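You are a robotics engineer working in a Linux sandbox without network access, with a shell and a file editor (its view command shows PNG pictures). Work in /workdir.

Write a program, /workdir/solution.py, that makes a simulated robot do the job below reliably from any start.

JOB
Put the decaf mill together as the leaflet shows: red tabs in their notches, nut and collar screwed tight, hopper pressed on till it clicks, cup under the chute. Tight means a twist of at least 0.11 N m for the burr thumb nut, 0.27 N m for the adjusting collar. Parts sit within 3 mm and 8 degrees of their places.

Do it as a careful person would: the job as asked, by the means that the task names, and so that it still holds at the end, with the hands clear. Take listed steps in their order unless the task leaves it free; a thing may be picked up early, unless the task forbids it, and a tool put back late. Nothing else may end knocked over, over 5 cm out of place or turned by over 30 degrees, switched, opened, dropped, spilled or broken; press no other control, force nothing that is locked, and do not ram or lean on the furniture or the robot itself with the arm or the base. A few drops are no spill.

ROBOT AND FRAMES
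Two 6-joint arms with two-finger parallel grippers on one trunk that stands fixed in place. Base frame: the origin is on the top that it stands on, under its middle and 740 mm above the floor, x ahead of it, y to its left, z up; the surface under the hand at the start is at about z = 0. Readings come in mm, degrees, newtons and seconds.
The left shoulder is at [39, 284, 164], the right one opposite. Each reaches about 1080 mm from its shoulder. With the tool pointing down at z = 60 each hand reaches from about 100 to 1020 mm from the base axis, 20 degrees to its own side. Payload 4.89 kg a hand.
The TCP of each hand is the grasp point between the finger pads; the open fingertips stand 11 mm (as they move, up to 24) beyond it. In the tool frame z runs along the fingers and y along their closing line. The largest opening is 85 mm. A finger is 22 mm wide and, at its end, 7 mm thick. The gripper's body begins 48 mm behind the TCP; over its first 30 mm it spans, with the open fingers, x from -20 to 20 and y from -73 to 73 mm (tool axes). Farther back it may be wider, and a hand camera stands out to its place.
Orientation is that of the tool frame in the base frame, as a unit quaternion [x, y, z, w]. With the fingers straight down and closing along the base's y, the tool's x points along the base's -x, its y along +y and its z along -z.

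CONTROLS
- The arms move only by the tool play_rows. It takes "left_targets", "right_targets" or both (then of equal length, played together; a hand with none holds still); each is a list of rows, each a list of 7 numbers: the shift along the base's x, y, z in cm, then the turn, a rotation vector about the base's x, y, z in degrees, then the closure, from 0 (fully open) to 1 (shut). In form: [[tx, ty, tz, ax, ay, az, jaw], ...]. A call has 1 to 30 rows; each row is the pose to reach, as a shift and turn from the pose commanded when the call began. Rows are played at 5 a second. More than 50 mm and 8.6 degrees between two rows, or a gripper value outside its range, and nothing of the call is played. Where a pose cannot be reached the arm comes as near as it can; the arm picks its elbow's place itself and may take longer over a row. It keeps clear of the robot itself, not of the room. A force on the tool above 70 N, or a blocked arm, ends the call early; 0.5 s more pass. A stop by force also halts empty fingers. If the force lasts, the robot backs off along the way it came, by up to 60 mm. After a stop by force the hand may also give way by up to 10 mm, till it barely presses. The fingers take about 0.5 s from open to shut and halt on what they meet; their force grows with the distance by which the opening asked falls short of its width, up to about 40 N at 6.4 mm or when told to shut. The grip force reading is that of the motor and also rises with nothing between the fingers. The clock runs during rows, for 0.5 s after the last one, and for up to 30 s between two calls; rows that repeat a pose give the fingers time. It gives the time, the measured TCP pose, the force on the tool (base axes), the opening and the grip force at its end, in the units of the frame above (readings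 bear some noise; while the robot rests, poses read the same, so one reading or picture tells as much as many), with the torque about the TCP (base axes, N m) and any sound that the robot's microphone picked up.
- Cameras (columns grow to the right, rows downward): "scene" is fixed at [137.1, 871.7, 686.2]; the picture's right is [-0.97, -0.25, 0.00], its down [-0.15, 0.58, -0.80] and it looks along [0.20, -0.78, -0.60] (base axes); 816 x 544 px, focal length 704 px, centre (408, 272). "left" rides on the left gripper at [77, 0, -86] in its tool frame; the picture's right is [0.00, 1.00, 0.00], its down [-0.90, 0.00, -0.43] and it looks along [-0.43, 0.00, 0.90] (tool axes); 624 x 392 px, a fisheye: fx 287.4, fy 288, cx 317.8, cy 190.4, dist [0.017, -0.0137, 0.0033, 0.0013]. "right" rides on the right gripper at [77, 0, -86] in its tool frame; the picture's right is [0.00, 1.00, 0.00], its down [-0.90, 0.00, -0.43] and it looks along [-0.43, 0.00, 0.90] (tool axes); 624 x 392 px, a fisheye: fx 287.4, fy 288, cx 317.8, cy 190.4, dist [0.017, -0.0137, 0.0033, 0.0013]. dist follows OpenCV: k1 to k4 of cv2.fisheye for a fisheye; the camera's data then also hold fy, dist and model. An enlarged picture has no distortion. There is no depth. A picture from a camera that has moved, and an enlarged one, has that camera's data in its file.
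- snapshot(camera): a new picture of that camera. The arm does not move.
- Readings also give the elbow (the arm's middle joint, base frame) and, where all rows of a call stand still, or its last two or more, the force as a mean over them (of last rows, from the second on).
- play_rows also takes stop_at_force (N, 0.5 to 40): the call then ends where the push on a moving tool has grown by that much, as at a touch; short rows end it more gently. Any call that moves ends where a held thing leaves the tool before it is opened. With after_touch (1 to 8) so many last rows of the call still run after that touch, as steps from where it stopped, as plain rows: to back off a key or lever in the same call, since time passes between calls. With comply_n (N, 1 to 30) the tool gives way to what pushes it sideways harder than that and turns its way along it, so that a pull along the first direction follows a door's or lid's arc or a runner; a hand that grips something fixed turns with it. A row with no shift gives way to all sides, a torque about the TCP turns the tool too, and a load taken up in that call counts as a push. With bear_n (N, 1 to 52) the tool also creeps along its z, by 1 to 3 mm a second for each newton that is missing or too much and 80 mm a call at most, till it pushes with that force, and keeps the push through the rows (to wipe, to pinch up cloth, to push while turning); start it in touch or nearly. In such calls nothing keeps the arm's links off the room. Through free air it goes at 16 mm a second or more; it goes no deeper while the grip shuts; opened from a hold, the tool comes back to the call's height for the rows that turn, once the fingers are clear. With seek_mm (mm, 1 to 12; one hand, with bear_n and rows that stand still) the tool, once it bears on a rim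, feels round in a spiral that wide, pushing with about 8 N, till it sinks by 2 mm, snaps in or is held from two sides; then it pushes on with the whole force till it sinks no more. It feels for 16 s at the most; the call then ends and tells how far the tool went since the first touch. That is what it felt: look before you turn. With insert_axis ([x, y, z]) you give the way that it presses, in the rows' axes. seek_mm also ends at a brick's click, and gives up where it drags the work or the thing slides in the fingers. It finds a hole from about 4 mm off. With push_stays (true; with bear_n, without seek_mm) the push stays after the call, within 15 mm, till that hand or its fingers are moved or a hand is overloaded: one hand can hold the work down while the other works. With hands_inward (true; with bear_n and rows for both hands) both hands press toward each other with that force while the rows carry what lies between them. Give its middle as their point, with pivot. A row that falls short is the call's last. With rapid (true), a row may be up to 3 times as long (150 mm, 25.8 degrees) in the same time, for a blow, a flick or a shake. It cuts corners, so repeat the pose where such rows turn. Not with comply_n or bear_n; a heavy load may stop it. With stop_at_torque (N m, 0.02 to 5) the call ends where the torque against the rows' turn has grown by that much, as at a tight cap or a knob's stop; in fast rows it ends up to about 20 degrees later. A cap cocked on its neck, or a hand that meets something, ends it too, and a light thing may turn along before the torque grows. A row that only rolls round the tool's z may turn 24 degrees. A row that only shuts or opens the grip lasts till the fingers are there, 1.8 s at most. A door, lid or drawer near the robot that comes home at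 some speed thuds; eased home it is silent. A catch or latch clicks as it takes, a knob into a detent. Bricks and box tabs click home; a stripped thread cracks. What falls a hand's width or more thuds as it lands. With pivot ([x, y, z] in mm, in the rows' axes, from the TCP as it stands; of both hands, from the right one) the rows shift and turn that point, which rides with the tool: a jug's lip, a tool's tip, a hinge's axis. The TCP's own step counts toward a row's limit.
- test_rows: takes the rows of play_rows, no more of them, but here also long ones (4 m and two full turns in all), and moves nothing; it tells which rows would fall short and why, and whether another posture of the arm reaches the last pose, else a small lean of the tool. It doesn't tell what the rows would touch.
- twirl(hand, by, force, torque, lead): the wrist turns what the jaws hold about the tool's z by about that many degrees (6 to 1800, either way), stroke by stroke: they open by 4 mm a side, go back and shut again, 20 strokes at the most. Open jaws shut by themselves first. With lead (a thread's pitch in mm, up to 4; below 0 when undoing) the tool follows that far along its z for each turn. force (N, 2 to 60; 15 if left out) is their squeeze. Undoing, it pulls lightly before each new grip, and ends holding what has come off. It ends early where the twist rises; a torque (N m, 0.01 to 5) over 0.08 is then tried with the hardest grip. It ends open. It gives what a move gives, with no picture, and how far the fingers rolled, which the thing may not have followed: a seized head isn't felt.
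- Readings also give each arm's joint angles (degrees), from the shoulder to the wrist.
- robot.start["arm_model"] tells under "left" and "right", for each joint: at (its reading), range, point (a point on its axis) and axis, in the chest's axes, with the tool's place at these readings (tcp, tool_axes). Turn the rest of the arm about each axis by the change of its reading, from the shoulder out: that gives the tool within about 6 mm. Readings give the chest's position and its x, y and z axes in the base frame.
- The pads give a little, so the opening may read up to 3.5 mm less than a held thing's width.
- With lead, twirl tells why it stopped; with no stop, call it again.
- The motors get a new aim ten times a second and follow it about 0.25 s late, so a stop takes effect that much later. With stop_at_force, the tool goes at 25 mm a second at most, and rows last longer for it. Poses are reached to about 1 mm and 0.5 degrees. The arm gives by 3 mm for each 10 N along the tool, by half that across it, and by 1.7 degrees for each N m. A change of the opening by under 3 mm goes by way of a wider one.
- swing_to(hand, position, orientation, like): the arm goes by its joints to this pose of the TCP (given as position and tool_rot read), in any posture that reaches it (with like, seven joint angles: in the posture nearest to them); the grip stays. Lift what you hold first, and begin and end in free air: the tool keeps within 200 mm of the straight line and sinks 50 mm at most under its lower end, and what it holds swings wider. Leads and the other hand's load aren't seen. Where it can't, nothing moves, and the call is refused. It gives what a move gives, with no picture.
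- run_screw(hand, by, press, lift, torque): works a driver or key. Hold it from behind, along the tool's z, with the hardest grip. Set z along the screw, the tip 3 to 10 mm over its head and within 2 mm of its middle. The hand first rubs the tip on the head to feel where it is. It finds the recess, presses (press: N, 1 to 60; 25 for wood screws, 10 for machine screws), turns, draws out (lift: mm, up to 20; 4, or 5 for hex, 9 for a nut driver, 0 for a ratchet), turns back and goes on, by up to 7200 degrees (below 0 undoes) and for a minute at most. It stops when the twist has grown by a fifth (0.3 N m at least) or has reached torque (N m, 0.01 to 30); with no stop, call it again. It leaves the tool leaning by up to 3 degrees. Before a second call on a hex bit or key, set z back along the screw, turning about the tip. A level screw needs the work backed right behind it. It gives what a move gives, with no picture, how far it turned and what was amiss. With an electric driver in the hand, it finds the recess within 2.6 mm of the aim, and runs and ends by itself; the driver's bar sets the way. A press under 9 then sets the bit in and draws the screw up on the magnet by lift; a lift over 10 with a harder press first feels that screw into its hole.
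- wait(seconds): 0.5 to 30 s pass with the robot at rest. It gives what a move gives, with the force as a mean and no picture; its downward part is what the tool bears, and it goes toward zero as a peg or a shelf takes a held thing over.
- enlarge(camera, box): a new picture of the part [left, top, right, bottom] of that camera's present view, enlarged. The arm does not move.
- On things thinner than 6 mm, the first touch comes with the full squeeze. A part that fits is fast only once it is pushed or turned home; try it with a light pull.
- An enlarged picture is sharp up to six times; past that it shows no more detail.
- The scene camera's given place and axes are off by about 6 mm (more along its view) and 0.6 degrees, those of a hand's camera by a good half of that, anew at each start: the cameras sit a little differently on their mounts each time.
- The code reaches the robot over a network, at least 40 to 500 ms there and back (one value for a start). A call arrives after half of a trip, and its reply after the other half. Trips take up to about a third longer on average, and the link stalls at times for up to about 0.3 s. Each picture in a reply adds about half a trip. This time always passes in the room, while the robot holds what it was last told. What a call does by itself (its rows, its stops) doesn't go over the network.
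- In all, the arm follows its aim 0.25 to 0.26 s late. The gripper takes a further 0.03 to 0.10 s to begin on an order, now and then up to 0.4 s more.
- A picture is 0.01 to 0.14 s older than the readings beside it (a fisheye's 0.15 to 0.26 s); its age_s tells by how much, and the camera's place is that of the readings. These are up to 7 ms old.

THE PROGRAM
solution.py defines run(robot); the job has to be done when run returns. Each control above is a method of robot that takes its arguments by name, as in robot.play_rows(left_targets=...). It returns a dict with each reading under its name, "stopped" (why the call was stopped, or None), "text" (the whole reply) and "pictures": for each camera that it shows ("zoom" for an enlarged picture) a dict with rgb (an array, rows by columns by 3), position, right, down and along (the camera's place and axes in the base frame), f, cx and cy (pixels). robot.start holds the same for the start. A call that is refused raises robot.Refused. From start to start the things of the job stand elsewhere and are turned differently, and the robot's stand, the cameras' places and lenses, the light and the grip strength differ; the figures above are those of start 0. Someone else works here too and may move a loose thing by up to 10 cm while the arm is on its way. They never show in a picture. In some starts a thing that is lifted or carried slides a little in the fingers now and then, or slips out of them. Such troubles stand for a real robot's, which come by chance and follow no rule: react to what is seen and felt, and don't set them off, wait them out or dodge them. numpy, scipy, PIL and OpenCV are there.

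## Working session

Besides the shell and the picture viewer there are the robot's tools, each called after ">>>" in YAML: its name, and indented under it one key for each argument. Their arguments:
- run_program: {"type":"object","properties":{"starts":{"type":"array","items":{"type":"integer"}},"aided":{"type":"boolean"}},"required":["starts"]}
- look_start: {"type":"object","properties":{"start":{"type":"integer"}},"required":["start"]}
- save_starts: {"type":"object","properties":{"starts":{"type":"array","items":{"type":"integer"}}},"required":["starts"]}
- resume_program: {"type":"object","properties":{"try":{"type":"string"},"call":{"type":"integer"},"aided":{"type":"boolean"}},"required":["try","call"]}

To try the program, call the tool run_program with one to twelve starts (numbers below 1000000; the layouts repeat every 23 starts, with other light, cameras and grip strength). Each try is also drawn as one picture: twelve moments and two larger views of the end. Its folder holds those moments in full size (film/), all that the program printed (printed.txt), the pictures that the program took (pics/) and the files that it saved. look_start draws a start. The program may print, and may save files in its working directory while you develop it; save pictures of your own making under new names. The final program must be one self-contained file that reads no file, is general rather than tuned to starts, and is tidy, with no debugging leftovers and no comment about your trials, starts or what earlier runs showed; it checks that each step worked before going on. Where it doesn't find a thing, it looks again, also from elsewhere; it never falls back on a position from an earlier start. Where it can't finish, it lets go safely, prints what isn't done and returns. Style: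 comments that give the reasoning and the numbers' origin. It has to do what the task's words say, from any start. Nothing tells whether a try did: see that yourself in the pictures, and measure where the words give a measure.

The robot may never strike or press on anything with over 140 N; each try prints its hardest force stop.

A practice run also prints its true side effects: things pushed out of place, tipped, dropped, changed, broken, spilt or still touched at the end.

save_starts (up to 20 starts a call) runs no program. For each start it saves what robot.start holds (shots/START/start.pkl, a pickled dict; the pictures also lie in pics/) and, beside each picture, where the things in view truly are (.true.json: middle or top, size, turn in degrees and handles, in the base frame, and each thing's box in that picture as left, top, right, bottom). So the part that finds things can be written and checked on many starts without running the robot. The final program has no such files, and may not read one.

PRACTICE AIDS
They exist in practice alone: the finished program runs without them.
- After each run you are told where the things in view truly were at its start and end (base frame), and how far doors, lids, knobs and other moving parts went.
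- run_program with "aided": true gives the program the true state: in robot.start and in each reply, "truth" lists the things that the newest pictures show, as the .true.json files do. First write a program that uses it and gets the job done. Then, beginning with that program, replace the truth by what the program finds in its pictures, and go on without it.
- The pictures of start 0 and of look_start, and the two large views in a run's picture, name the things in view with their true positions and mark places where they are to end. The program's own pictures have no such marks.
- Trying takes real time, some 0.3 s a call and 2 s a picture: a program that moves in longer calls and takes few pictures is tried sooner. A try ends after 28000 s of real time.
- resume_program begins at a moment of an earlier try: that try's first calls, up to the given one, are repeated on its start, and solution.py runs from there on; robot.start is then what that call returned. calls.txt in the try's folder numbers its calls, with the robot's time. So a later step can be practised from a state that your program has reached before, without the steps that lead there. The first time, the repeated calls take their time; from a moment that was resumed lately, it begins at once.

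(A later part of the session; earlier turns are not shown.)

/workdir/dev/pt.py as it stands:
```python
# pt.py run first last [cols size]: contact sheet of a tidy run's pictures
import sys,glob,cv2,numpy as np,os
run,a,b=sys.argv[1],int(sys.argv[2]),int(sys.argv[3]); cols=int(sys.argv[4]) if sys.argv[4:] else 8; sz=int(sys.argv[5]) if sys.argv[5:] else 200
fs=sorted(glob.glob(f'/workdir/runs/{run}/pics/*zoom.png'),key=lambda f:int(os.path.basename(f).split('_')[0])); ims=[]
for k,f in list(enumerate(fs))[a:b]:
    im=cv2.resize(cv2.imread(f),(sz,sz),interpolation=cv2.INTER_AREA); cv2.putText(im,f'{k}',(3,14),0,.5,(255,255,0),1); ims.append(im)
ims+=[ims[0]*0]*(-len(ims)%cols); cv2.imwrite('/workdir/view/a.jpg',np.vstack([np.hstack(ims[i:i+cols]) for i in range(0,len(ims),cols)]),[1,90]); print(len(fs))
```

View /workdir/view/b.jpg

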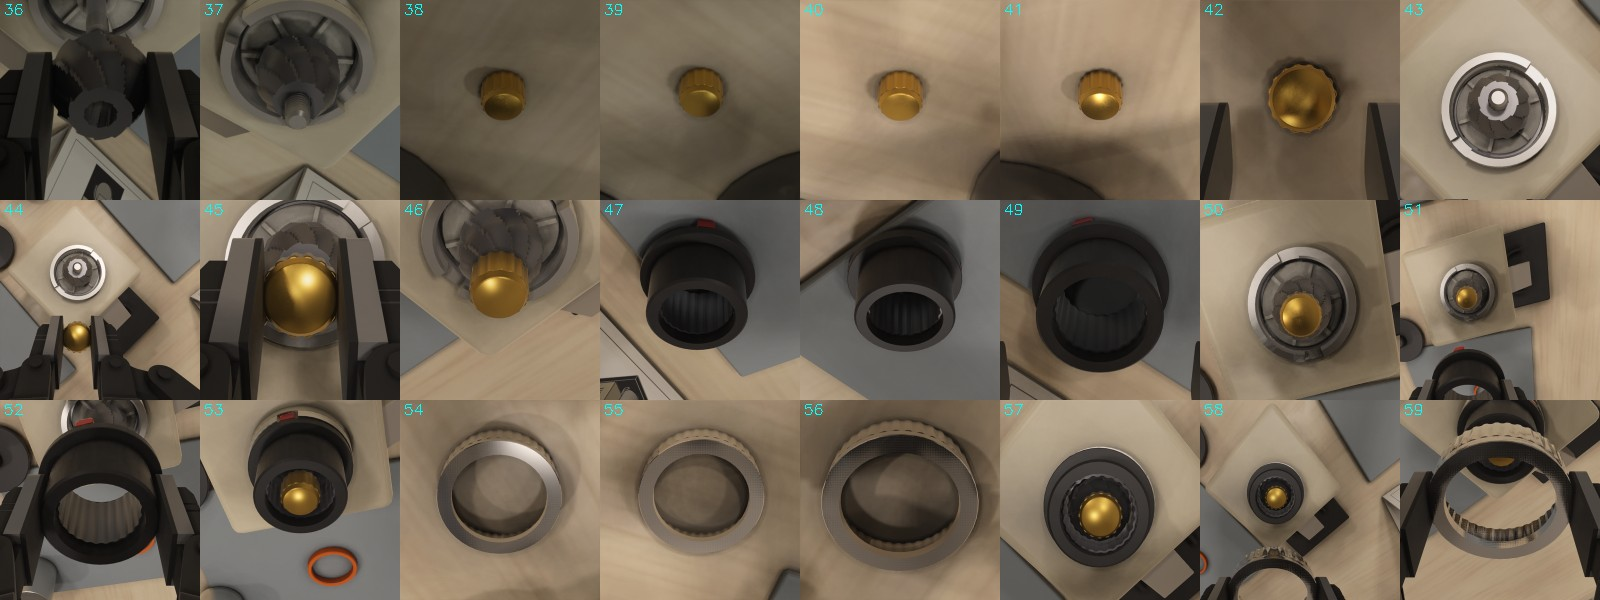

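View /workdir/view/c.jpg

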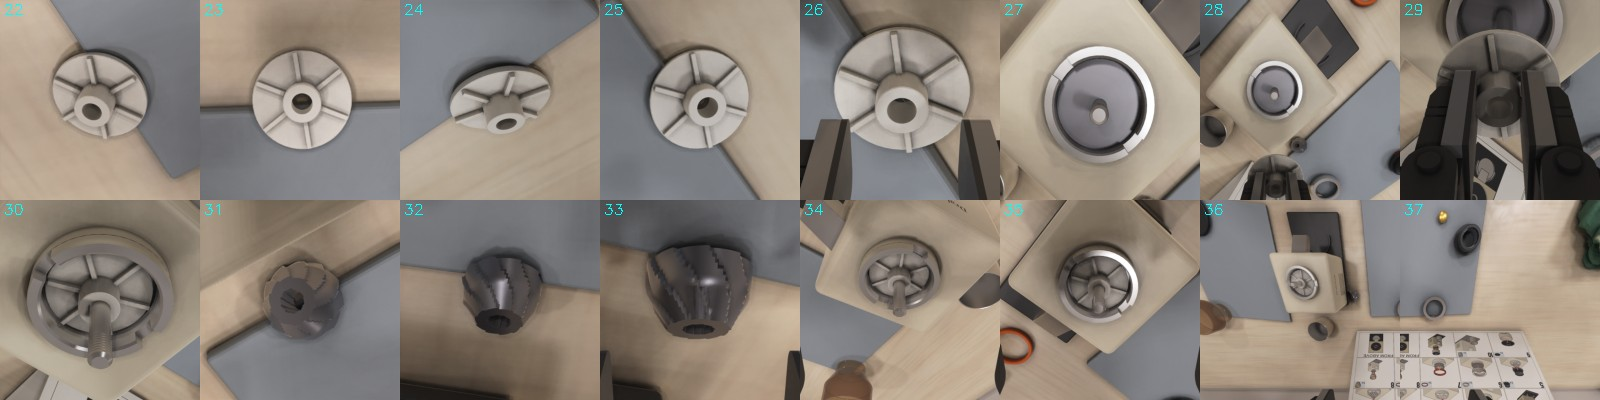

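View /workdir/view/a.jpg

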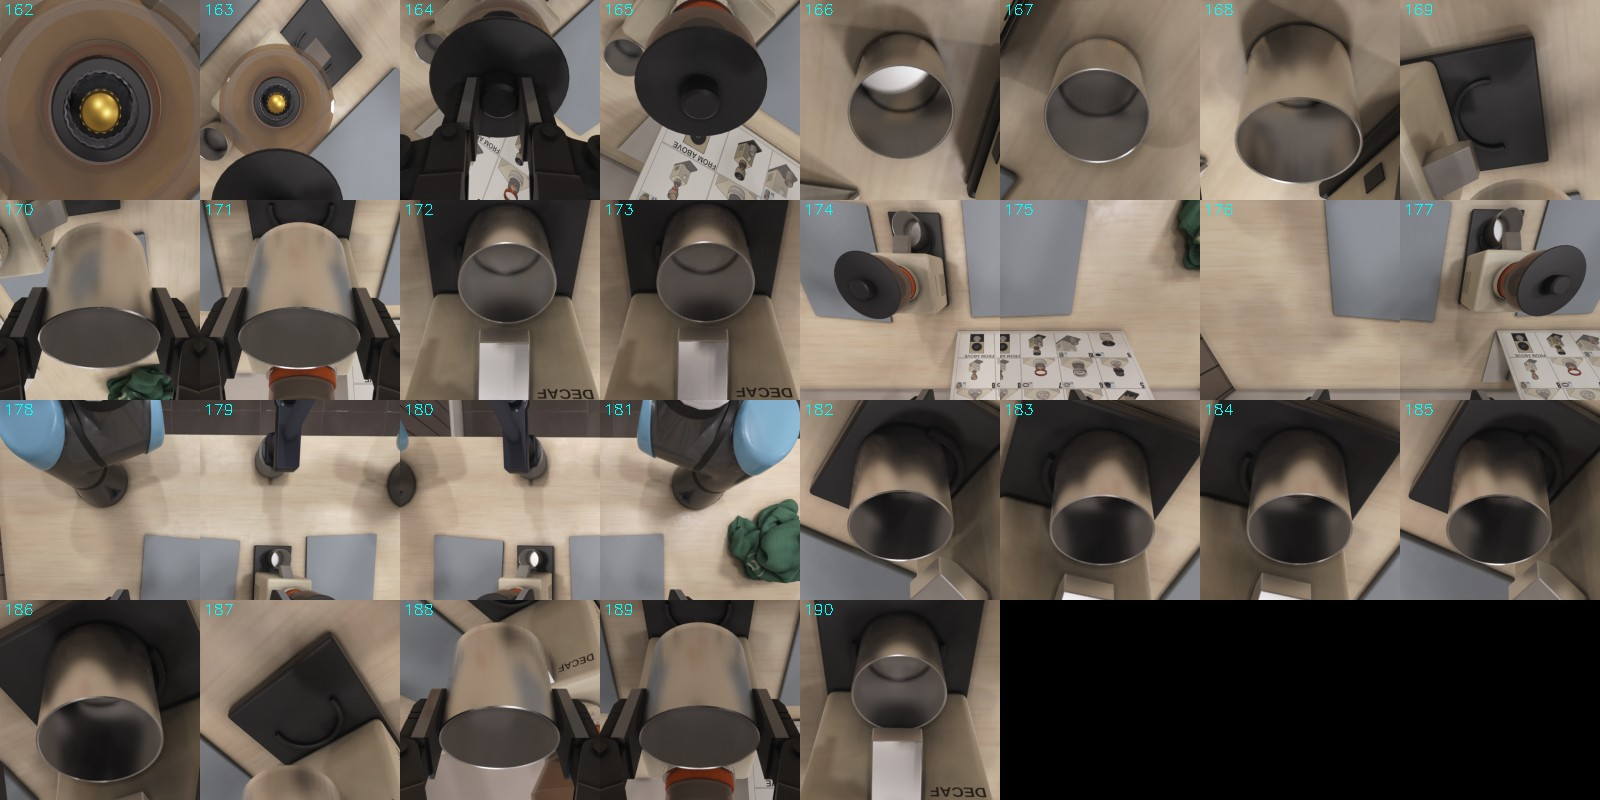

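>>> run_program:
  starts: [2323,2325,2327,2329,2331,2333,2335,2343,2344,2345]

```text
start 2323: the program ran to its end; ended at 906 s after 457 calls; force stops 0; side effects: none; picture: runs/037_start2323/film.png
truly, at the start (base frame, mm): decaf mill middle [324.0, 3.0, 84.0], turned -92.0 degrees; grounds sweeper middle [179.0, 43.0, 7.0], turned 26.0 degrees; cone burr middle [475.0, -1.0, 9.0], turned 179.0 degrees; ring burr middle [262.0, 344.0, 23.0], turned -69.0 degrees; hopper seal middle [222.0, -146.0, 13.0], turned 176.0 degrees; small hopper lid middle [538.0, -98.0, 14.0], turned -64.0 degrees; grounds cup middle [359.0, -170.0, 36.0], turned 172.0 degrees; burr thumb nut middle [346.0, 317.0, 15.0], turned -89.0 degrees; adjusting collar middle [410.0, 335.0, 15.0], turned -180.0 degrees; small hopper middle [480.0, -249.0, 41.0], turned -48.0 degrees; mill leaflet middle [612.0, 332.0, 133.0], turned -91.0 degrees; mill fittings board middle [338.0, -177.0, 4.0], turned -89.0 degrees; mill parts board middle [340.0, 220.0, 4.0], turned -90.0 degrees
truly, at the end (base frame, mm): decaf mill middle [324.0, 3.0, 84.0], turned -92.0 degrees; grounds sweeper middle [358.0, 1.0, 132.0], turned 42.0 degrees; cone burr middle [358.0, 2.0, 148.0], turned -78.0 degrees; ring burr middle [359.0, 2.0, 149.0], turned -92.0 degrees; hopper seal middle [358.0, 2.0, 151.0], turned -171.0 degrees; small hopper lid middle [358.0, 2.0, 235.0], turned -36.0 degrees; grounds cup middle [276.0, 5.0, 42.0], turned -178.0 degrees; burr thumb nut middle [358.0, 2.0, 164.0], turned -148.0 degrees; adjusting collar middle [358.0, 2.0, 138.0], turned 121.0 degrees; small hopper middle [358.0, 2.0, 192.0], turned -4.0 degrees; mill parts board middle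 [340.0, 220.0, 4.0], turned -90.0 degrees; mill leaflet middle [612.0, 332.0, 133.0], turned -91.0 degrees; mill fittings board middle [338.0, -177.0, 4.0], turned -89.0 degrees
grounds sweeper: in place
cone burr: in place
burr thumb nut: in place
ring burr: in place
adjusting collar: in place
hopper seal: in place
small hopper: in place
small hopper lid: in place
grounds cup: it is not seen to sit in its place
grounds cup: in place
The mill is put together.

start 2325: the program ran to its end; ended at 910 s after 419 calls; force stops 0; side effects: none; picture: runs/037_start2325/film.png
truly, at the start (base frame, mm): decaf mill middle [345.0, -38.0, 84.0], turned -92.0 degrees; grounds sweeper middle [398.0, 263.0, 15.0], turned -126.0 degrees; cone burr middle [146.0, 75.0, 9.0], turned -5.0 degrees; ring burr middle [173.0, 2.0, 18.0], turned 61.0 degrees; hopper seal middle [267.0, -376.0, 9.0], turned -5.0 degrees; small hopper lid middle [224.0, -160.0, 22.0], turned -1.0 degrees; grounds cup middle [322.0, -170.0, 36.0], turned 112.0 degrees; burr thumb nut middle [368.0, 184.0, 15.0], turned 164.0 degrees; adjusting collar middle [288.0, 216.0, 17.0], turned 63.0 degrees; small hopper middle [441.0, -160.0, 44.0], turned -83.0 degrees; mill leaflet middle [598.0, 256.0, 133.0], turned -94.0 degrees; mill parts board middle [340.0, 170.0, 4.0], turned -90.0 degrees
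truly, at the end (base frame, mm): decaf mill middle [345.0, -38.0, 84.0], turned -92.0 degrees; grounds sweeper middle [379.0, -39.0, 132.0], turned -174.0 degrees; cone burr middle [379.0, -40.0, 148.0], turned 8.0 degrees; ring burr middle [378.0, -39.0, 149.0], turned 87.0 degrees; hopper seal middle [379.0, -39.0, 151.0], turned 23.0 degrees; small hopper lid middle [378.0, -39.0, 235.0], turned -3.0 degrees; grounds cup middle [295.0, -37.0, 42.0], turned 95.0 degrees; burr thumb nut middle [379.0, -39.0, 164.0], turned 120.0 degrees; adjusting collar middle [379.0, -39.0, 138.0], turned 21.0 degrees; small hopper middle [379.0, -39.0, 192.0], turned -100.0 degrees; mill leaflet middle [598.0, 256.0, 133.0], turned -94.0 degrees; mill fittings board middle [340.0, -250.0, 4.0], turned -90.0 degrees; mill parts board middle [340.0, 170.0, 4.0], turned -90.0 degrees
grounds sweeper: in place
cone burr: in place
burr thumb nut: in place
ring burr: in place
adjusting collar: in place
hopper seal: in place
small hopper: in place
small hopper lid: in place
grounds cup: in place
The mill is put together.

start 2327: the program ran to its end; ended at 1578 s after 699 calls; force stops 0; side effects: none; picture: runs/037_start2327/film.png
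truly, at the start (base frame, mm): decaf mill middle [531.0, -10.0, 84.0], turned 97.0 degrees; grounds sweeper middle [289.0, 61.0, 7.0], turned -2.0 degrees; cone burr middle [389.0, 290.0, 17.0], turned -31.0 degrees; ring burr middle [406.0, 143.0, 26.0], turned 94.0 degrees; hopper seal middle [477.0, -138.0, 10.0], turned -66.0 degrees; small hopper lid middle [293.0, -356.0, 14.0], turned -34.0 degrees; grounds cup middle [299.0, -41.0, 28.0], turned 15.0 degrees; burr thumb nut middle [227.0, -83.0, 7.0], turned 14.0 degrees; adjusting collar middle [265.0, 158.0, 17.0], turned -133.0 degrees; small hopper middle [427.0, -287.0, 44.0], turned -53.0 degrees; mill leaflet middle [594.0, 360.0, 133.0], turned -90.0 degrees; mill fittings board middle [340.0, -204.0, 4.0], turned -89.0 degrees; mill parts board middle [345.0, 226.0, 4.0], turned -91.0 degrees
truly, at the end (base frame, mm): decaf mill middle [531.0, -10.0, 84.0], turned 97.0 degrees; grounds sweeper middle [497.0, -14.0, 132.0], turned 5.0 degrees; cone burr middle [497.0, -14.0, 148.0], turned -69.0 degrees; ring burr middle [497.0, -15.0, 149.0], turned 98.0 degrees; hopper seal middle [477.0, -138.0, 10.0], turned -66.0 degrees; small hopper lid middle [293.0, -356.0, 14.0], turned -34.0 degrees; grounds cup middle [299.0, -41.0, 28.0], turned 15.0 degrees; burr thumb nut middle [497.0, -14.0, 164.0], turned 126.0 degrees; adjusting collar middle [252.0, 256.0, 17.0], turned 101.0 degrees; small hopper middle [427.0, -287.0, 44.0], turned -53.0 degrees; mill leaflet middle [594.0, 360.0, 133.0], turned -90.0 degrees; mill parts board middle [346.0, 226.0, 4.0], turned -91.0 degrees; mill fittings board middle [340.0, -204.0, 4.0], turned -89.0 degrees
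grounds sweeper: in place
cone burr: in place
burr thumb nut: it slipped out of the fingers
burr thumb nut: in place
ring burr: in place
adjusting collar: it slipped out of the fingers
adjusting collar: the adjusting collar is not where it was
adjusting collar: the adjusting collar is not where it was
adjusting collar: the adjusting collar is not where it was
adjusting collar: the adjusting collar is not where it was
adjusting collar: the adjusting collar is not where it was
adjusting collar: the adjusting collar is not where it was
Not done: adjusting collar, hopper seal, small hopper, small hopper lid, grounds cup

start 2329: the program ran to its end; ended at 1067 s after 449 calls; force stops 0; side effects: none; picture: runs/037_start2329/film.png
truly, at the start (base frame, mm): decaf mill middle [207.0, 10.0, 84.0], turned -100.0 degrees; grounds sweeper middle [59.0, 275.0, 7.0], turned 22.0 degrees; cone burr middle [352.0, 241.0, 17.0], turned -143.0 degrees; ring burr middle [129.0, 130.0, 26.0], turned 90.0 degrees; hopper seal middle [380.0, -91.0, 9.0], turned -115.0 degrees; small hopper lid middle [105.0, -252.0, 20.0], turned -79.0 degrees; grounds cup middle [217.0, -137.0, 36.0], turned 144.0 degrees; burr thumb nut middle [211.0, 300.0, 15.0], turned 26.0 degrees; adjusting collar middle [251.0, 231.0, 17.0], turned 6.0 degrees; small hopper middle [260.0, -258.0, 44.0], turned -170.0 degrees; mill leaflet middle [510.0, 256.0, 133.0], turned -89.0 degrees
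truly, at the end (base frame, mm): decaf mill middle [207.0, 10.0, 84.0], turned -100.0 degrees; cone burr middle [241.0, 4.0, 148.0], turned 171.0 degrees; hopper seal middle [240.0, 3.0, 151.0], turned -95.0 degrees; small hopper lid middle [240.0, 5.0, 235.0], turned -59.0 degrees; grounds cup middle [159.0, 17.0, 42.0], turned 104.0 degrees; burr thumb nut middle [240.0, 4.0, 164.0], turned -8.0 degrees; adjusting collar middle [240.0, 4.0, 138.0], turned -43.0 degrees; small hopper middle [240.0, 4.0, 192.0], turned -22.0 degrees; mill leaflet middle [510.0, 256.0, 133.0], turned -89.0 degrees; mill parts board middle [240.0, 220.0, 4.0], turned -90.0 degrees; mill fittings board middle [240.0, -200.0, 4.0], turned -90.0 degrees
grounds sweeper: in place
cone burr: in place
burr thumb nut: in place
ring burr: in place
adjusting collar: in place
hopper seal: in place
small hopper: it slipped out of the fingers
small hopper: in place
small hopper lid: in place
grounds cup: in place
The mill is put together.

start 2331: the program ran to its end; ended at 1212 s after 587 calls; force stops 0; side effects: none; picture: runs/037_start2331/film.png
truly, at the start (base frame, mm): decaf mill middle [240.0, 10.0, 84.0], turned -90.0 degrees; grounds sweeper middle [76.0, 90.0, 7.0], turned 41.0 degrees; cone burr middle [42.0, 172.0, 9.0], turned 25.0 degrees; ring burr middle [93.0, 270.0, 22.0], turned 7.0 degrees; hopper seal middle [123.0, -103.0, 13.0], turned 90.0 degrees; small hopper lid middle [128.0, -245.0, 22.0], turned 32.0 degrees; grounds cup middle [257.0, -166.0, 36.0], turned 153.0 degrees; burr thumb nut middle [179.0, 145.0, 15.0], turned -14.0 degrees; adjusting collar middle [309.0, 162.0, 17.0], turned -49.0 degrees; small hopper middle [388.0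, -251.0, 40.0], turned -149.0 degrees; mill leaflet middle [510.0, 338.0, 133.0], turned -88.0 degrees
truly, at the end (base frame, mm): decaf mill middle [240.0, 10.0, 84.0], turned -90.0 degrees; grounds sweeper middle [274.0, 11.0, 132.0], turned 82.0 degrees; cone burr middle [274.0, 10.0, 148.0], turned -46.0 degrees; ring burr middle [274.0, 11.0, 149.0], turned 90.0 degrees; hopper seal middle [274.0, 10.0, 151.0], turned 75.0 degrees; small hopper lid middle [273.0, 11.0, 235.0], turned 62.0 degrees; grounds cup middle [192.0, 11.0, 42.0], turned 129.0 degrees; burr thumb nut middle [274.0, 10.0, 164.0], turned -25.0 degrees; adjusting collar middle [274.0, 10.0, 138.0], turned -76.0 degrees; small hopper middle [274.0, 10.0, 192.0], turned -105.0 degrees; mill leaflet middle [510.0, 338.0, 133.0], turned -88.0 degrees; mill parts board middle [240.0, 220.0, 4.0], turned -90.0 degrees; mill fittings board middle [231.0, -193.0, 4.0], turned -86.0 degrees
grounds sweeper: in place
cone burr: the cone burr is not where it was
cone burr: in place
burr thumb nut: in place
ring burr: in place
adjusting collar: in place
hopper seal: in place
small hopper: in place
small hopper lid: in place
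grounds cup: it slipped out of the fingers
grounds cup: it slipped out of the fingers
grounds cup: in place
The mill is put together.

start 2333: the program ran to its end; ended at 1043 s after 476 calls; force stops 0; side effects: none; picture: runs/037_start2333/film.png
truly, at the start (base frame, mm): decaf mill middle [340.0, -22.0, 84.0], turned -87.0 degrees; grounds sweeper middle [198.0, -36.0, 7.0], turned -90.0 degrees; cone burr middle [394.0, 286.0, 14.0], turned 139.0 degrees; ring burr middle [225.0, 326.0, 18.0], turned -111.0 degrees; hopper seal middle [411.0, -305.0, 13.0], turned 95.0 degrees; small hopper lid middle [219.0, -389.0, 18.0], turned 76.0 degrees; grounds cup middle [486.0, -167.0, 32.0], turned 45.0 degrees; burr thumb nut middle [185.0, -168.0, 7.0], turned 116.0 degrees; adjusting collar middle [116.0, 160.0, 9.0], turned 61.0 degrees; small hopper middle [374.0, -202.0, 44.0], turned -58.0 degrees; mill leaflet middle [612.0, 272.0, 133.0], turned -92.0 degrees; mill fittings board middle [340.0, -250.0, 4.0], turned -90.0 degrees; mill parts board middle [340.0, 170.0, 4.0], turned -90.0 degrees
truly, at the end (base frame, mm): decaf mill middle [340.0, -22.0, 84.0], turned -87.0 degrees; grounds sweeper middle [374.0, -20.0, 132.0], turned -102.0 degrees; cone burr middle [374.0, -20.0, 148.0], turned 21.0 degrees; ring burr middle [374.0, -21.0, 149.0], turned -86.0 degrees; hopper seal middle [374.0, -20.0, 151.0], turned 143.0 degrees; small hopper lid middle [373.0, -20.0, 235.0], turned 94.0 degrees; grounds cup middle [292.0, -25.0, 42.0], turned 32.0 degrees; burr thumb nut middle [374.0, -20.0, 164.0], turned 43.0 degrees; adjusting collar middle [374.0, -20.0, 138.0], turned 53.0 degrees; small hopper middle [374.0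, -20.0, 192.0], turned -37.0 degrees; mill fittings board middle [340.0, -250.0, 4.0], turned -90.0 degrees; mill leaflet middle [612.0, 272.0, 133.0], turned -92.0 degrees; mill parts board middle [340.0, 170.0, 4.0], turned -90.0 degrees
grounds sweeper: in place
cone burr: in place
burr thumb nut: in place
ring burr: in place
adjusting collar: in place
hopper seal: in place
small hopper: in place
small hopper lid: in place
grounds cup: in place
The mill is put together.

start 2335: the program ran to its end; ended at 997 s after 498 calls; force stops 0; side effects: none; picture: runs/037_start2335/film.png
truly, at the start (base frame, mm): decaf mill middle [274.0, -3.0, 84.0], turned 97.0 degrees; grounds sweeper middle [149.0, 299.0, 15.0], turned 141.0 degrees; cone burr middle [252.0, 199.0, 17.0], turned -77.0 degrees; ring burr middle [12.0, 208.0, 18.0], turned 78.0 degrees; hopper seal middle [138.0, -125.0, 13.0], turned -87.0 degrees; small hopper lid middle [121.0, -255.0, 20.0], turned 42.0 degrees; grounds cup middle [292.0, -171.0, 36.0], turned -109.0 degrees; burr thumb nut middle [102.0, 53.0, 7.0], turned 66.0 degrees; adjusting collar middle [247.0, 315.0, 17.0], turned -75.0 degrees; small hopper middle [328.0, -314.0, 41.0], turned 155.0 degrees; mill leaflet middle [518.0, 268.0, 133.0], turned -90.0 degrees; mill parts board middle [240.0, 220.0, 4.0], turned -90.0 degrees; mill fittings board middle [250.0, -197.0, 4.0], turned -87.0 degrees
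truly, at the end (base frame, mm): decaf mill middle [274.0, -2.0, 84.0], turned 98.0 degrees; grounds sweeper middle [240.0, -7.0, 132.0], turned 119.0 degrees; cone burr middle [240.0, -7.0, 148.0], turned -6.0 degrees; hopper seal middle [240.0, -8.0, 151.0], turned -72.0 degrees; small hopper lid middle [240.0, -7.0, 235.0], turned 71.0 degrees; grounds cup middle [323.0, 4.0, 42.0], turned 49.0 degrees; burr thumb nut middle [241.0, -7.0, 164.0], turned 90.0 degrees; adjusting collar middle [241.0, -7.0, 138.0], turned -100.0 degrees; small hopper middle [241.0, -7.0, 192.0], turned -137.0 degrees; mill leaflet middle [518.0, 268.0, 133.0], turned -90.0 degrees; mill parts board middle [240.0, 220.0, 4.0], turned -90.0 degrees; mill fittings board middle [250.0, -197.0, 4.0], turned -87.0 degrees
grounds sweeper: in place
cone burr: it slipped out of the fingers
cone burr: in place
burr thumb nut: in place
ring burr: in place
adjusting collar: in place
hopper seal: in place
small hopper: in place
small hopper lid: in place
grounds cup: in place
The mill is put together.

start 2343: the program ran to its end; ended at 1192 s after 558 calls; force stops 0; side effects: none; picture: runs/037_start2343/film.png
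truly, at the start (base frame, mm): decaf mill middle [336.0, 5.0, 84.0], turned -91.0 degrees; grounds sweeper middle [238.0, 108.0, 13.0], turned 93.0 degrees; cone burr middle [228.0, 320.0, 17.0], turned -60.0 degrees; ring burr middle [186.0, 13.0, 18.0], turned -156.0 degrees; hopper seal middle [162.0, 140.0, 5.0], turned 80.0 degrees; small hopper lid middle [170.0, -242.0, 18.0], turned 71.0 degrees; grounds cup middle [451.0, -167.0, 36.0], turned -94.0 degrees; burr thumb nut middle [404.0, 365.0, 7.0], turned -24.0 degrees; adjusting collar middle [302.0, 243.0, 17.0], turned 111.0 degrees; small hopper middle [326.0, -221.0, 44.0], turned -88.0 degrees; mill leaflet middle [621.0, 323.0, 133.0], turned -90.0 degrees
truly, at the end (base frame, mm): decaf mill middle [336.0, 5.0, 84.0], turned -91.0 degrees; grounds sweeper middle [369.0, 4.0, 132.0], turned -167.0 degrees; cone burr middle [370.0, 3.0, 148.0], turned -78.0 degrees; ring burr middle [370.0, 4.0, 149.0], turned 89.0 degrees; hopper seal middle [369.0, 3.0, 151.0], turned 90.0 degrees; small hopper lid middle [370.0, 4.0, 235.0], turned 107.0 degrees; grounds cup middle [288.0, 5.0, 42.0], turned -110.0 degrees; burr thumb nut middle [370.0, 4.0, 164.0], turned -87.0 degrees; adjusting collar middle [370.0, 4.0, 138.0], turned 1.0 degrees; small hopper middle [370.0, 4.0, 192.0], turned -59.0 degrees; mill parts board middle [340.0, 220.0, 4.0], turned -90.0 degrees; mill fittings board middle [332.0, -197.0, 4.0], turned -97.0 degrees; mill leaflet middle [621.0, 323.0, 133.0], turned -90.0 degrees
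grounds sweeper: the grounds sweeper is not where it was
grounds sweeper: in place
cone burr: in place
burr thumb nut: in place
ring burr: in place
adjusting collar: it slipped out of the fingers
adjusting collar: in place
hopper seal: in place
small hopper: in place
small hopper lid: it slipped out of the fingers
small hopper lid: in place
grounds cup: in place
The mill is put together.

start 2344: the program ran to its end; ended at 906 s after 449 calls; force stops 0; side effects: none; picture: runs/037_start2344/film.png
truly, at the start (base frame, mm): decaf mill middle [340.0, 10.0, 84.0], turned -90.0 degrees; grounds sweeper middle [330.0, 269.0, 15.0], turned 89.0 degrees; cone burr middle [446.0, 126.0, 17.0], turned -37.0 degrees; ring burr middle [194.0, 338.0, 19.0], turned -129.0 degrees; hopper seal middle [332.0, -134.0, 13.0], turned -98.0 degrees; small hopper lid middle [295.0, -295.0, 22.0], turned -162.0 degrees; grounds cup middle [114.0, -65.0, 28.0], turned 89.0 degrees; burr thumb nut middle [402.0, 398.0, 7.0], turned 128.0 degrees; adjusting collar middle [186.0, 44.0, 9.0], turned 64.0 degrees; small hopper middle [517.0, 0.0, 36.0], turned 48.0 degrees; mill leaflet middle [583.0, 319.0, 133.0], turned -89.0 degrees; mill fittings board middle [340.0, -200.0, 4.0], turned -90.0 degrees; mill parts board middle [340.0, 220.0, 4.0], turned -90.0 degrees
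truly, at the end (base frame, mm): decaf mill middle [340.0, 10.0, 84.0], turned -90.0 degrees; grounds sweeper middle [374.0, 10.0, 132.0], turned 150.0 degrees; cone burr middle [374.0, 10.0, 148.0], turned -31.0 degrees; ring burr middle [373.0, 11.0, 149.0], turned -90.0 degrees; hopper seal middle [373.0, 10.0, 151.0], turned -83.0 degrees; small hopper lid middle [373.0, 9.0, 235.0], turned -117.0 degrees; grounds cup middle [292.0, 9.0, 42.0], turned 1.0 degrees; burr thumb nut middle [374.0, 10.0, 164.0], turned 71.0 degrees; adjusting collar middle [374.0, 10.0, 138.0], turned 46.0 degrees; small hopper middle [374.0, 10.0, 192.0], turned 48.0 degrees; mill leaflet middle [583.0, 319.0, 133.0], turned -89.0 degrees; mill parts board middle [340.0, 220.0, 4.0], turned -90.0 degrees; mill fittings board middle [340.0, -200.0, 4.0], turned -90.0 degrees
grounds sweeper: the grounds sweeper is not where it was
grounds sweeper: in place
cone burr: in place
burr thumb nut: in place
ring burr: in place
adjusting collar: in place
hopper seal: in place
small hopper: in place
small hopper lid: in place
grounds cup: in place
The mill is put together.

start 2345: the program ran to its end; ended at 970 s after 484 calls; force stops 0; side effects: none; picture: runs/037_start2345/film.png
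truly, at the start (base frame, mm): decaf mill middle [345.0, 47.0, 84.0], turned -89.0 degrees; grounds sweeper middle [409.0, 339.0, 15.0], turned 98.0 degrees; cone burr middle [394.0, 155.0, 14.0], turned -114.0 degrees; ring burr middle [228.0, 335.0, 26.0], turned -131.0 degrees; hopper seal middle [433.0, -253.0, 13.0], turned 111.0 degrees; small hopper lid middle [317.0, -241.0, 22.0], turned -113.0 degrees; grounds cup middle [361.0, -98.0, 36.0], turned -15.0 degrees; burr thumb nut middle [438.0, 233.0, 15.0], turned 75.0 degrees; adjusting collar middle [239.0, 435.0, 9.0], turned -75.0 degrees; small hopper middle [178.0, 2.0, 36.0], turned 89.0 degrees; mill leaflet middle [596.0, 329.0, 133.0], turned -93.0 degrees; mill fittings board middle [340.0, -150.0, 4.0], turned -90.0 degrees; mill parts board middle [340.0, 270.0, 4.0], turned -90.0 degrees
truly, at the end (base frame, mm): decaf mill middle [345.0, 47.0, 84.0], turned -89.0 degrees; grounds sweeper middle [379.0, 47.0, 132.0], turned 55.0 degrees; cone burr middle [379.0, 47.0, 148.0], turned -71.0 degrees; ring burr middle [379.0, 47.0, 149.0], turned 91.0 degrees; hopper seal middle [379.0, 47.0, 151.0], turned 156.0 degrees; small hopper lid middle [378.0, 46.0, 235.0], turned -80.0 degrees; grounds cup middle [296.0, 45.0, 42.0], turned -44.0 degrees; burr thumb nut middle [379.0, 47.0, 164.0], turned -78.0 degrees; adjusting collar middle [379.0, 47.0, 138.0], turned -121.0 degrees; small hopper middle [379.0, 47.0, 192.0], turned 121.0 degrees; mill leaflet middle [596.0, 329.0, 133.0], turned -93.0 degrees; mill parts board middle [340.0, 270.0, 4.0], turned -90.0 degrees; mill fittings board middle [340.0, -150.0, 4.0], turned -90.0 degrees
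grounds sweeper: in place
cone burr: in place
burr thumb nut: the burr thumb nut is not where it was
burr thumb nut: in place
ring burr: it slipped out of the fingers
ring burr: in place
adjusting collar: in place
hopper seal: in place
small hopper: in place
small hopper lid: in place
grounds cup: in place
The mill is put together.
```

```bash
cd /workdir && python3 dev/pt.py 037_start2327 66 122 8 200; ls dev; cat dev/sx.py
```

```text
173
base.py
build.sh
c1.py
c2.py
c3.py
c4.py
c5.py
c6.py
c7.py
corner.py
cov.py
d0.py
d1.py
d2.py
d3.py
d4.py
d5.py
d6.py
d7.py
drop.py
drop2.py
e0.py
e1.py
e2.py
e3.py
e4.py
e5.py
e6.py
e7.py
e8.py
ev.sh
ex
ex.py
g1.py
g2.py
h1.py
h2.py
harness.py
ho.py
ih.py
j1.py
k1.py
layouts0.pkl
layouts1.pkl
lib.py
lm.py
m1.py
m14.pkl
m2.py
m3.py
mem.py
mkex.py
mktones.py
mounts020.pkl
ortho.py
p1.py
p2.py
p3.py
p4.py
par.sh
prof.py
pt.py
r1.py
r2.py
r3.py
reach.py
rec.py
s0.py
s1.py
sheet.py
sl.sh
slips.py
solution_032.py
solution_036.py
st.py
sub.py
sum.py
sv.py
sv2.py
sx.py
t1.py
t2.py
t3.py
t4.py
t5.py
t6.py
tile.py
tl.py
tones.pkl
tp.py
trace.py
vx.py
# replay fallen surveys offline: sx.py 'glob' k/n [names]
exec(open('/workdir/dev/sv.py').read().split("if __name__")[0])
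if os.environ.get('OLD'): exec(open(os.environ['OLD']).read())
def first_of(f):
    ks=[K(d,0) for d in pickle.load(open(glob.glob(f[:f.rindex('_')]+'_0.pkl')[0],'rb'))['pics'][:8]]
    class R:
        i=0
        def open_wide(s,*a): pass
        def travel(s,*a): pass
        def enlarge(s,h,b): s.k=ks[s.i]; s.i+=1; return s.k.pic
        def joints(s,h): return s.k.joints[h]
    sc=Scene.__new__(Scene); sc.rig=R(); ps=sc.overview((0,0,0)); c=pickle.load(open(f,'rb'))
    for nm in list(c['pics'][0]['fitted'])+[c['args'][0]]:
        if nm in ks[-1].truth and not os.environ.get('OLD'):
            for p in ps: p.blank(PARTS[nm].shape.hull-PARTS[nm].middle+ks[-1].truth[nm]['centre'])
    return ps
i,n=map(int,sys.argv[2].split('/')); cnt={}; todo=[]; seen=set()
for f in sorted(glob.glob('/workdir/dev/ex/'+sys.argv[1]+'.pkl')):
    c=pickle.load(open(f,'rb')); name=c['args'][0]
    if len(c['pics'])<8 or sys.argv[3:] and name not in sys.argv[3:]: continue
    t=c['pics'][7]['truth'].get(name); d=c['pics'][0]
    if not t or d['mill'] is None or t['centre'][2]>100: continue
    if t['tilt']<35 and not os.environ.get('STAND'): continue
    key=(f.split('_')[-2],name,tuple(np.round(np.array(t['centre'])/8)),tuple(np.round(d['tool'][1]/20)))
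    if key not in seen: seen.add(key); todo.append(f)
if os.environ.get('ONLY'): todo=[f for f in todo if any(f.endswith(o+'.pkl') for o in os.environ['ONLY'].split())]
for f in todo[i::n]:
    c=pickle.load(open(f,'rb')); name=c['args'][0]; ks=[K(d,0) for d in c['pics'][:8]]; t=ks[-1].truth[name]; t0=time.time(); S=[]
    _al=Scene.allot
    def allot(s,m): S[:]=[x for x in m if x[0]==name]; return _al(s,m)
    Scene.allot=allot; sc,ch=replay(ks,name,True,False,first_of(f)); Scene.allot=_al
    e=[norm((p(PARTS[name].waist)-t['centre'])[:2]) for p in ch]; rank=next((k for k,x in enumerate(e) if x<PARTS[name].shape.span*.6+6),None)
    good=[s for _,s,p in S if norm((p(PARTS[name].waist)-t['centre'])[:2])<PARTS[name].shape.span*.6+6]; bad=[s for _,s,p in S if s not in good and any(p is q for q in ch)]
    cnt[rank]=cnt.get(rank,0)+1
    print(os.path.basename(f)[7:-4],name,t['centre'],t['tilt'],'rank',rank,'of',len(ch),'' if rank is None else 'tilt %.0f err %s'%(angle(ch[rank].axis,Z),(ch[rank](PARTS[name].middle)-t['centre']).round()),'good %.2f bad %.2f'%(max(good+[0]),max(bad+[0])),'%.0fs'%(time.time()-t0),*['%.0f,%.0f/%.0f'%(*p.p[:2],angle(p.axis,Z)) for p in ch[:3]],flush=True)
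print(cnt)
```

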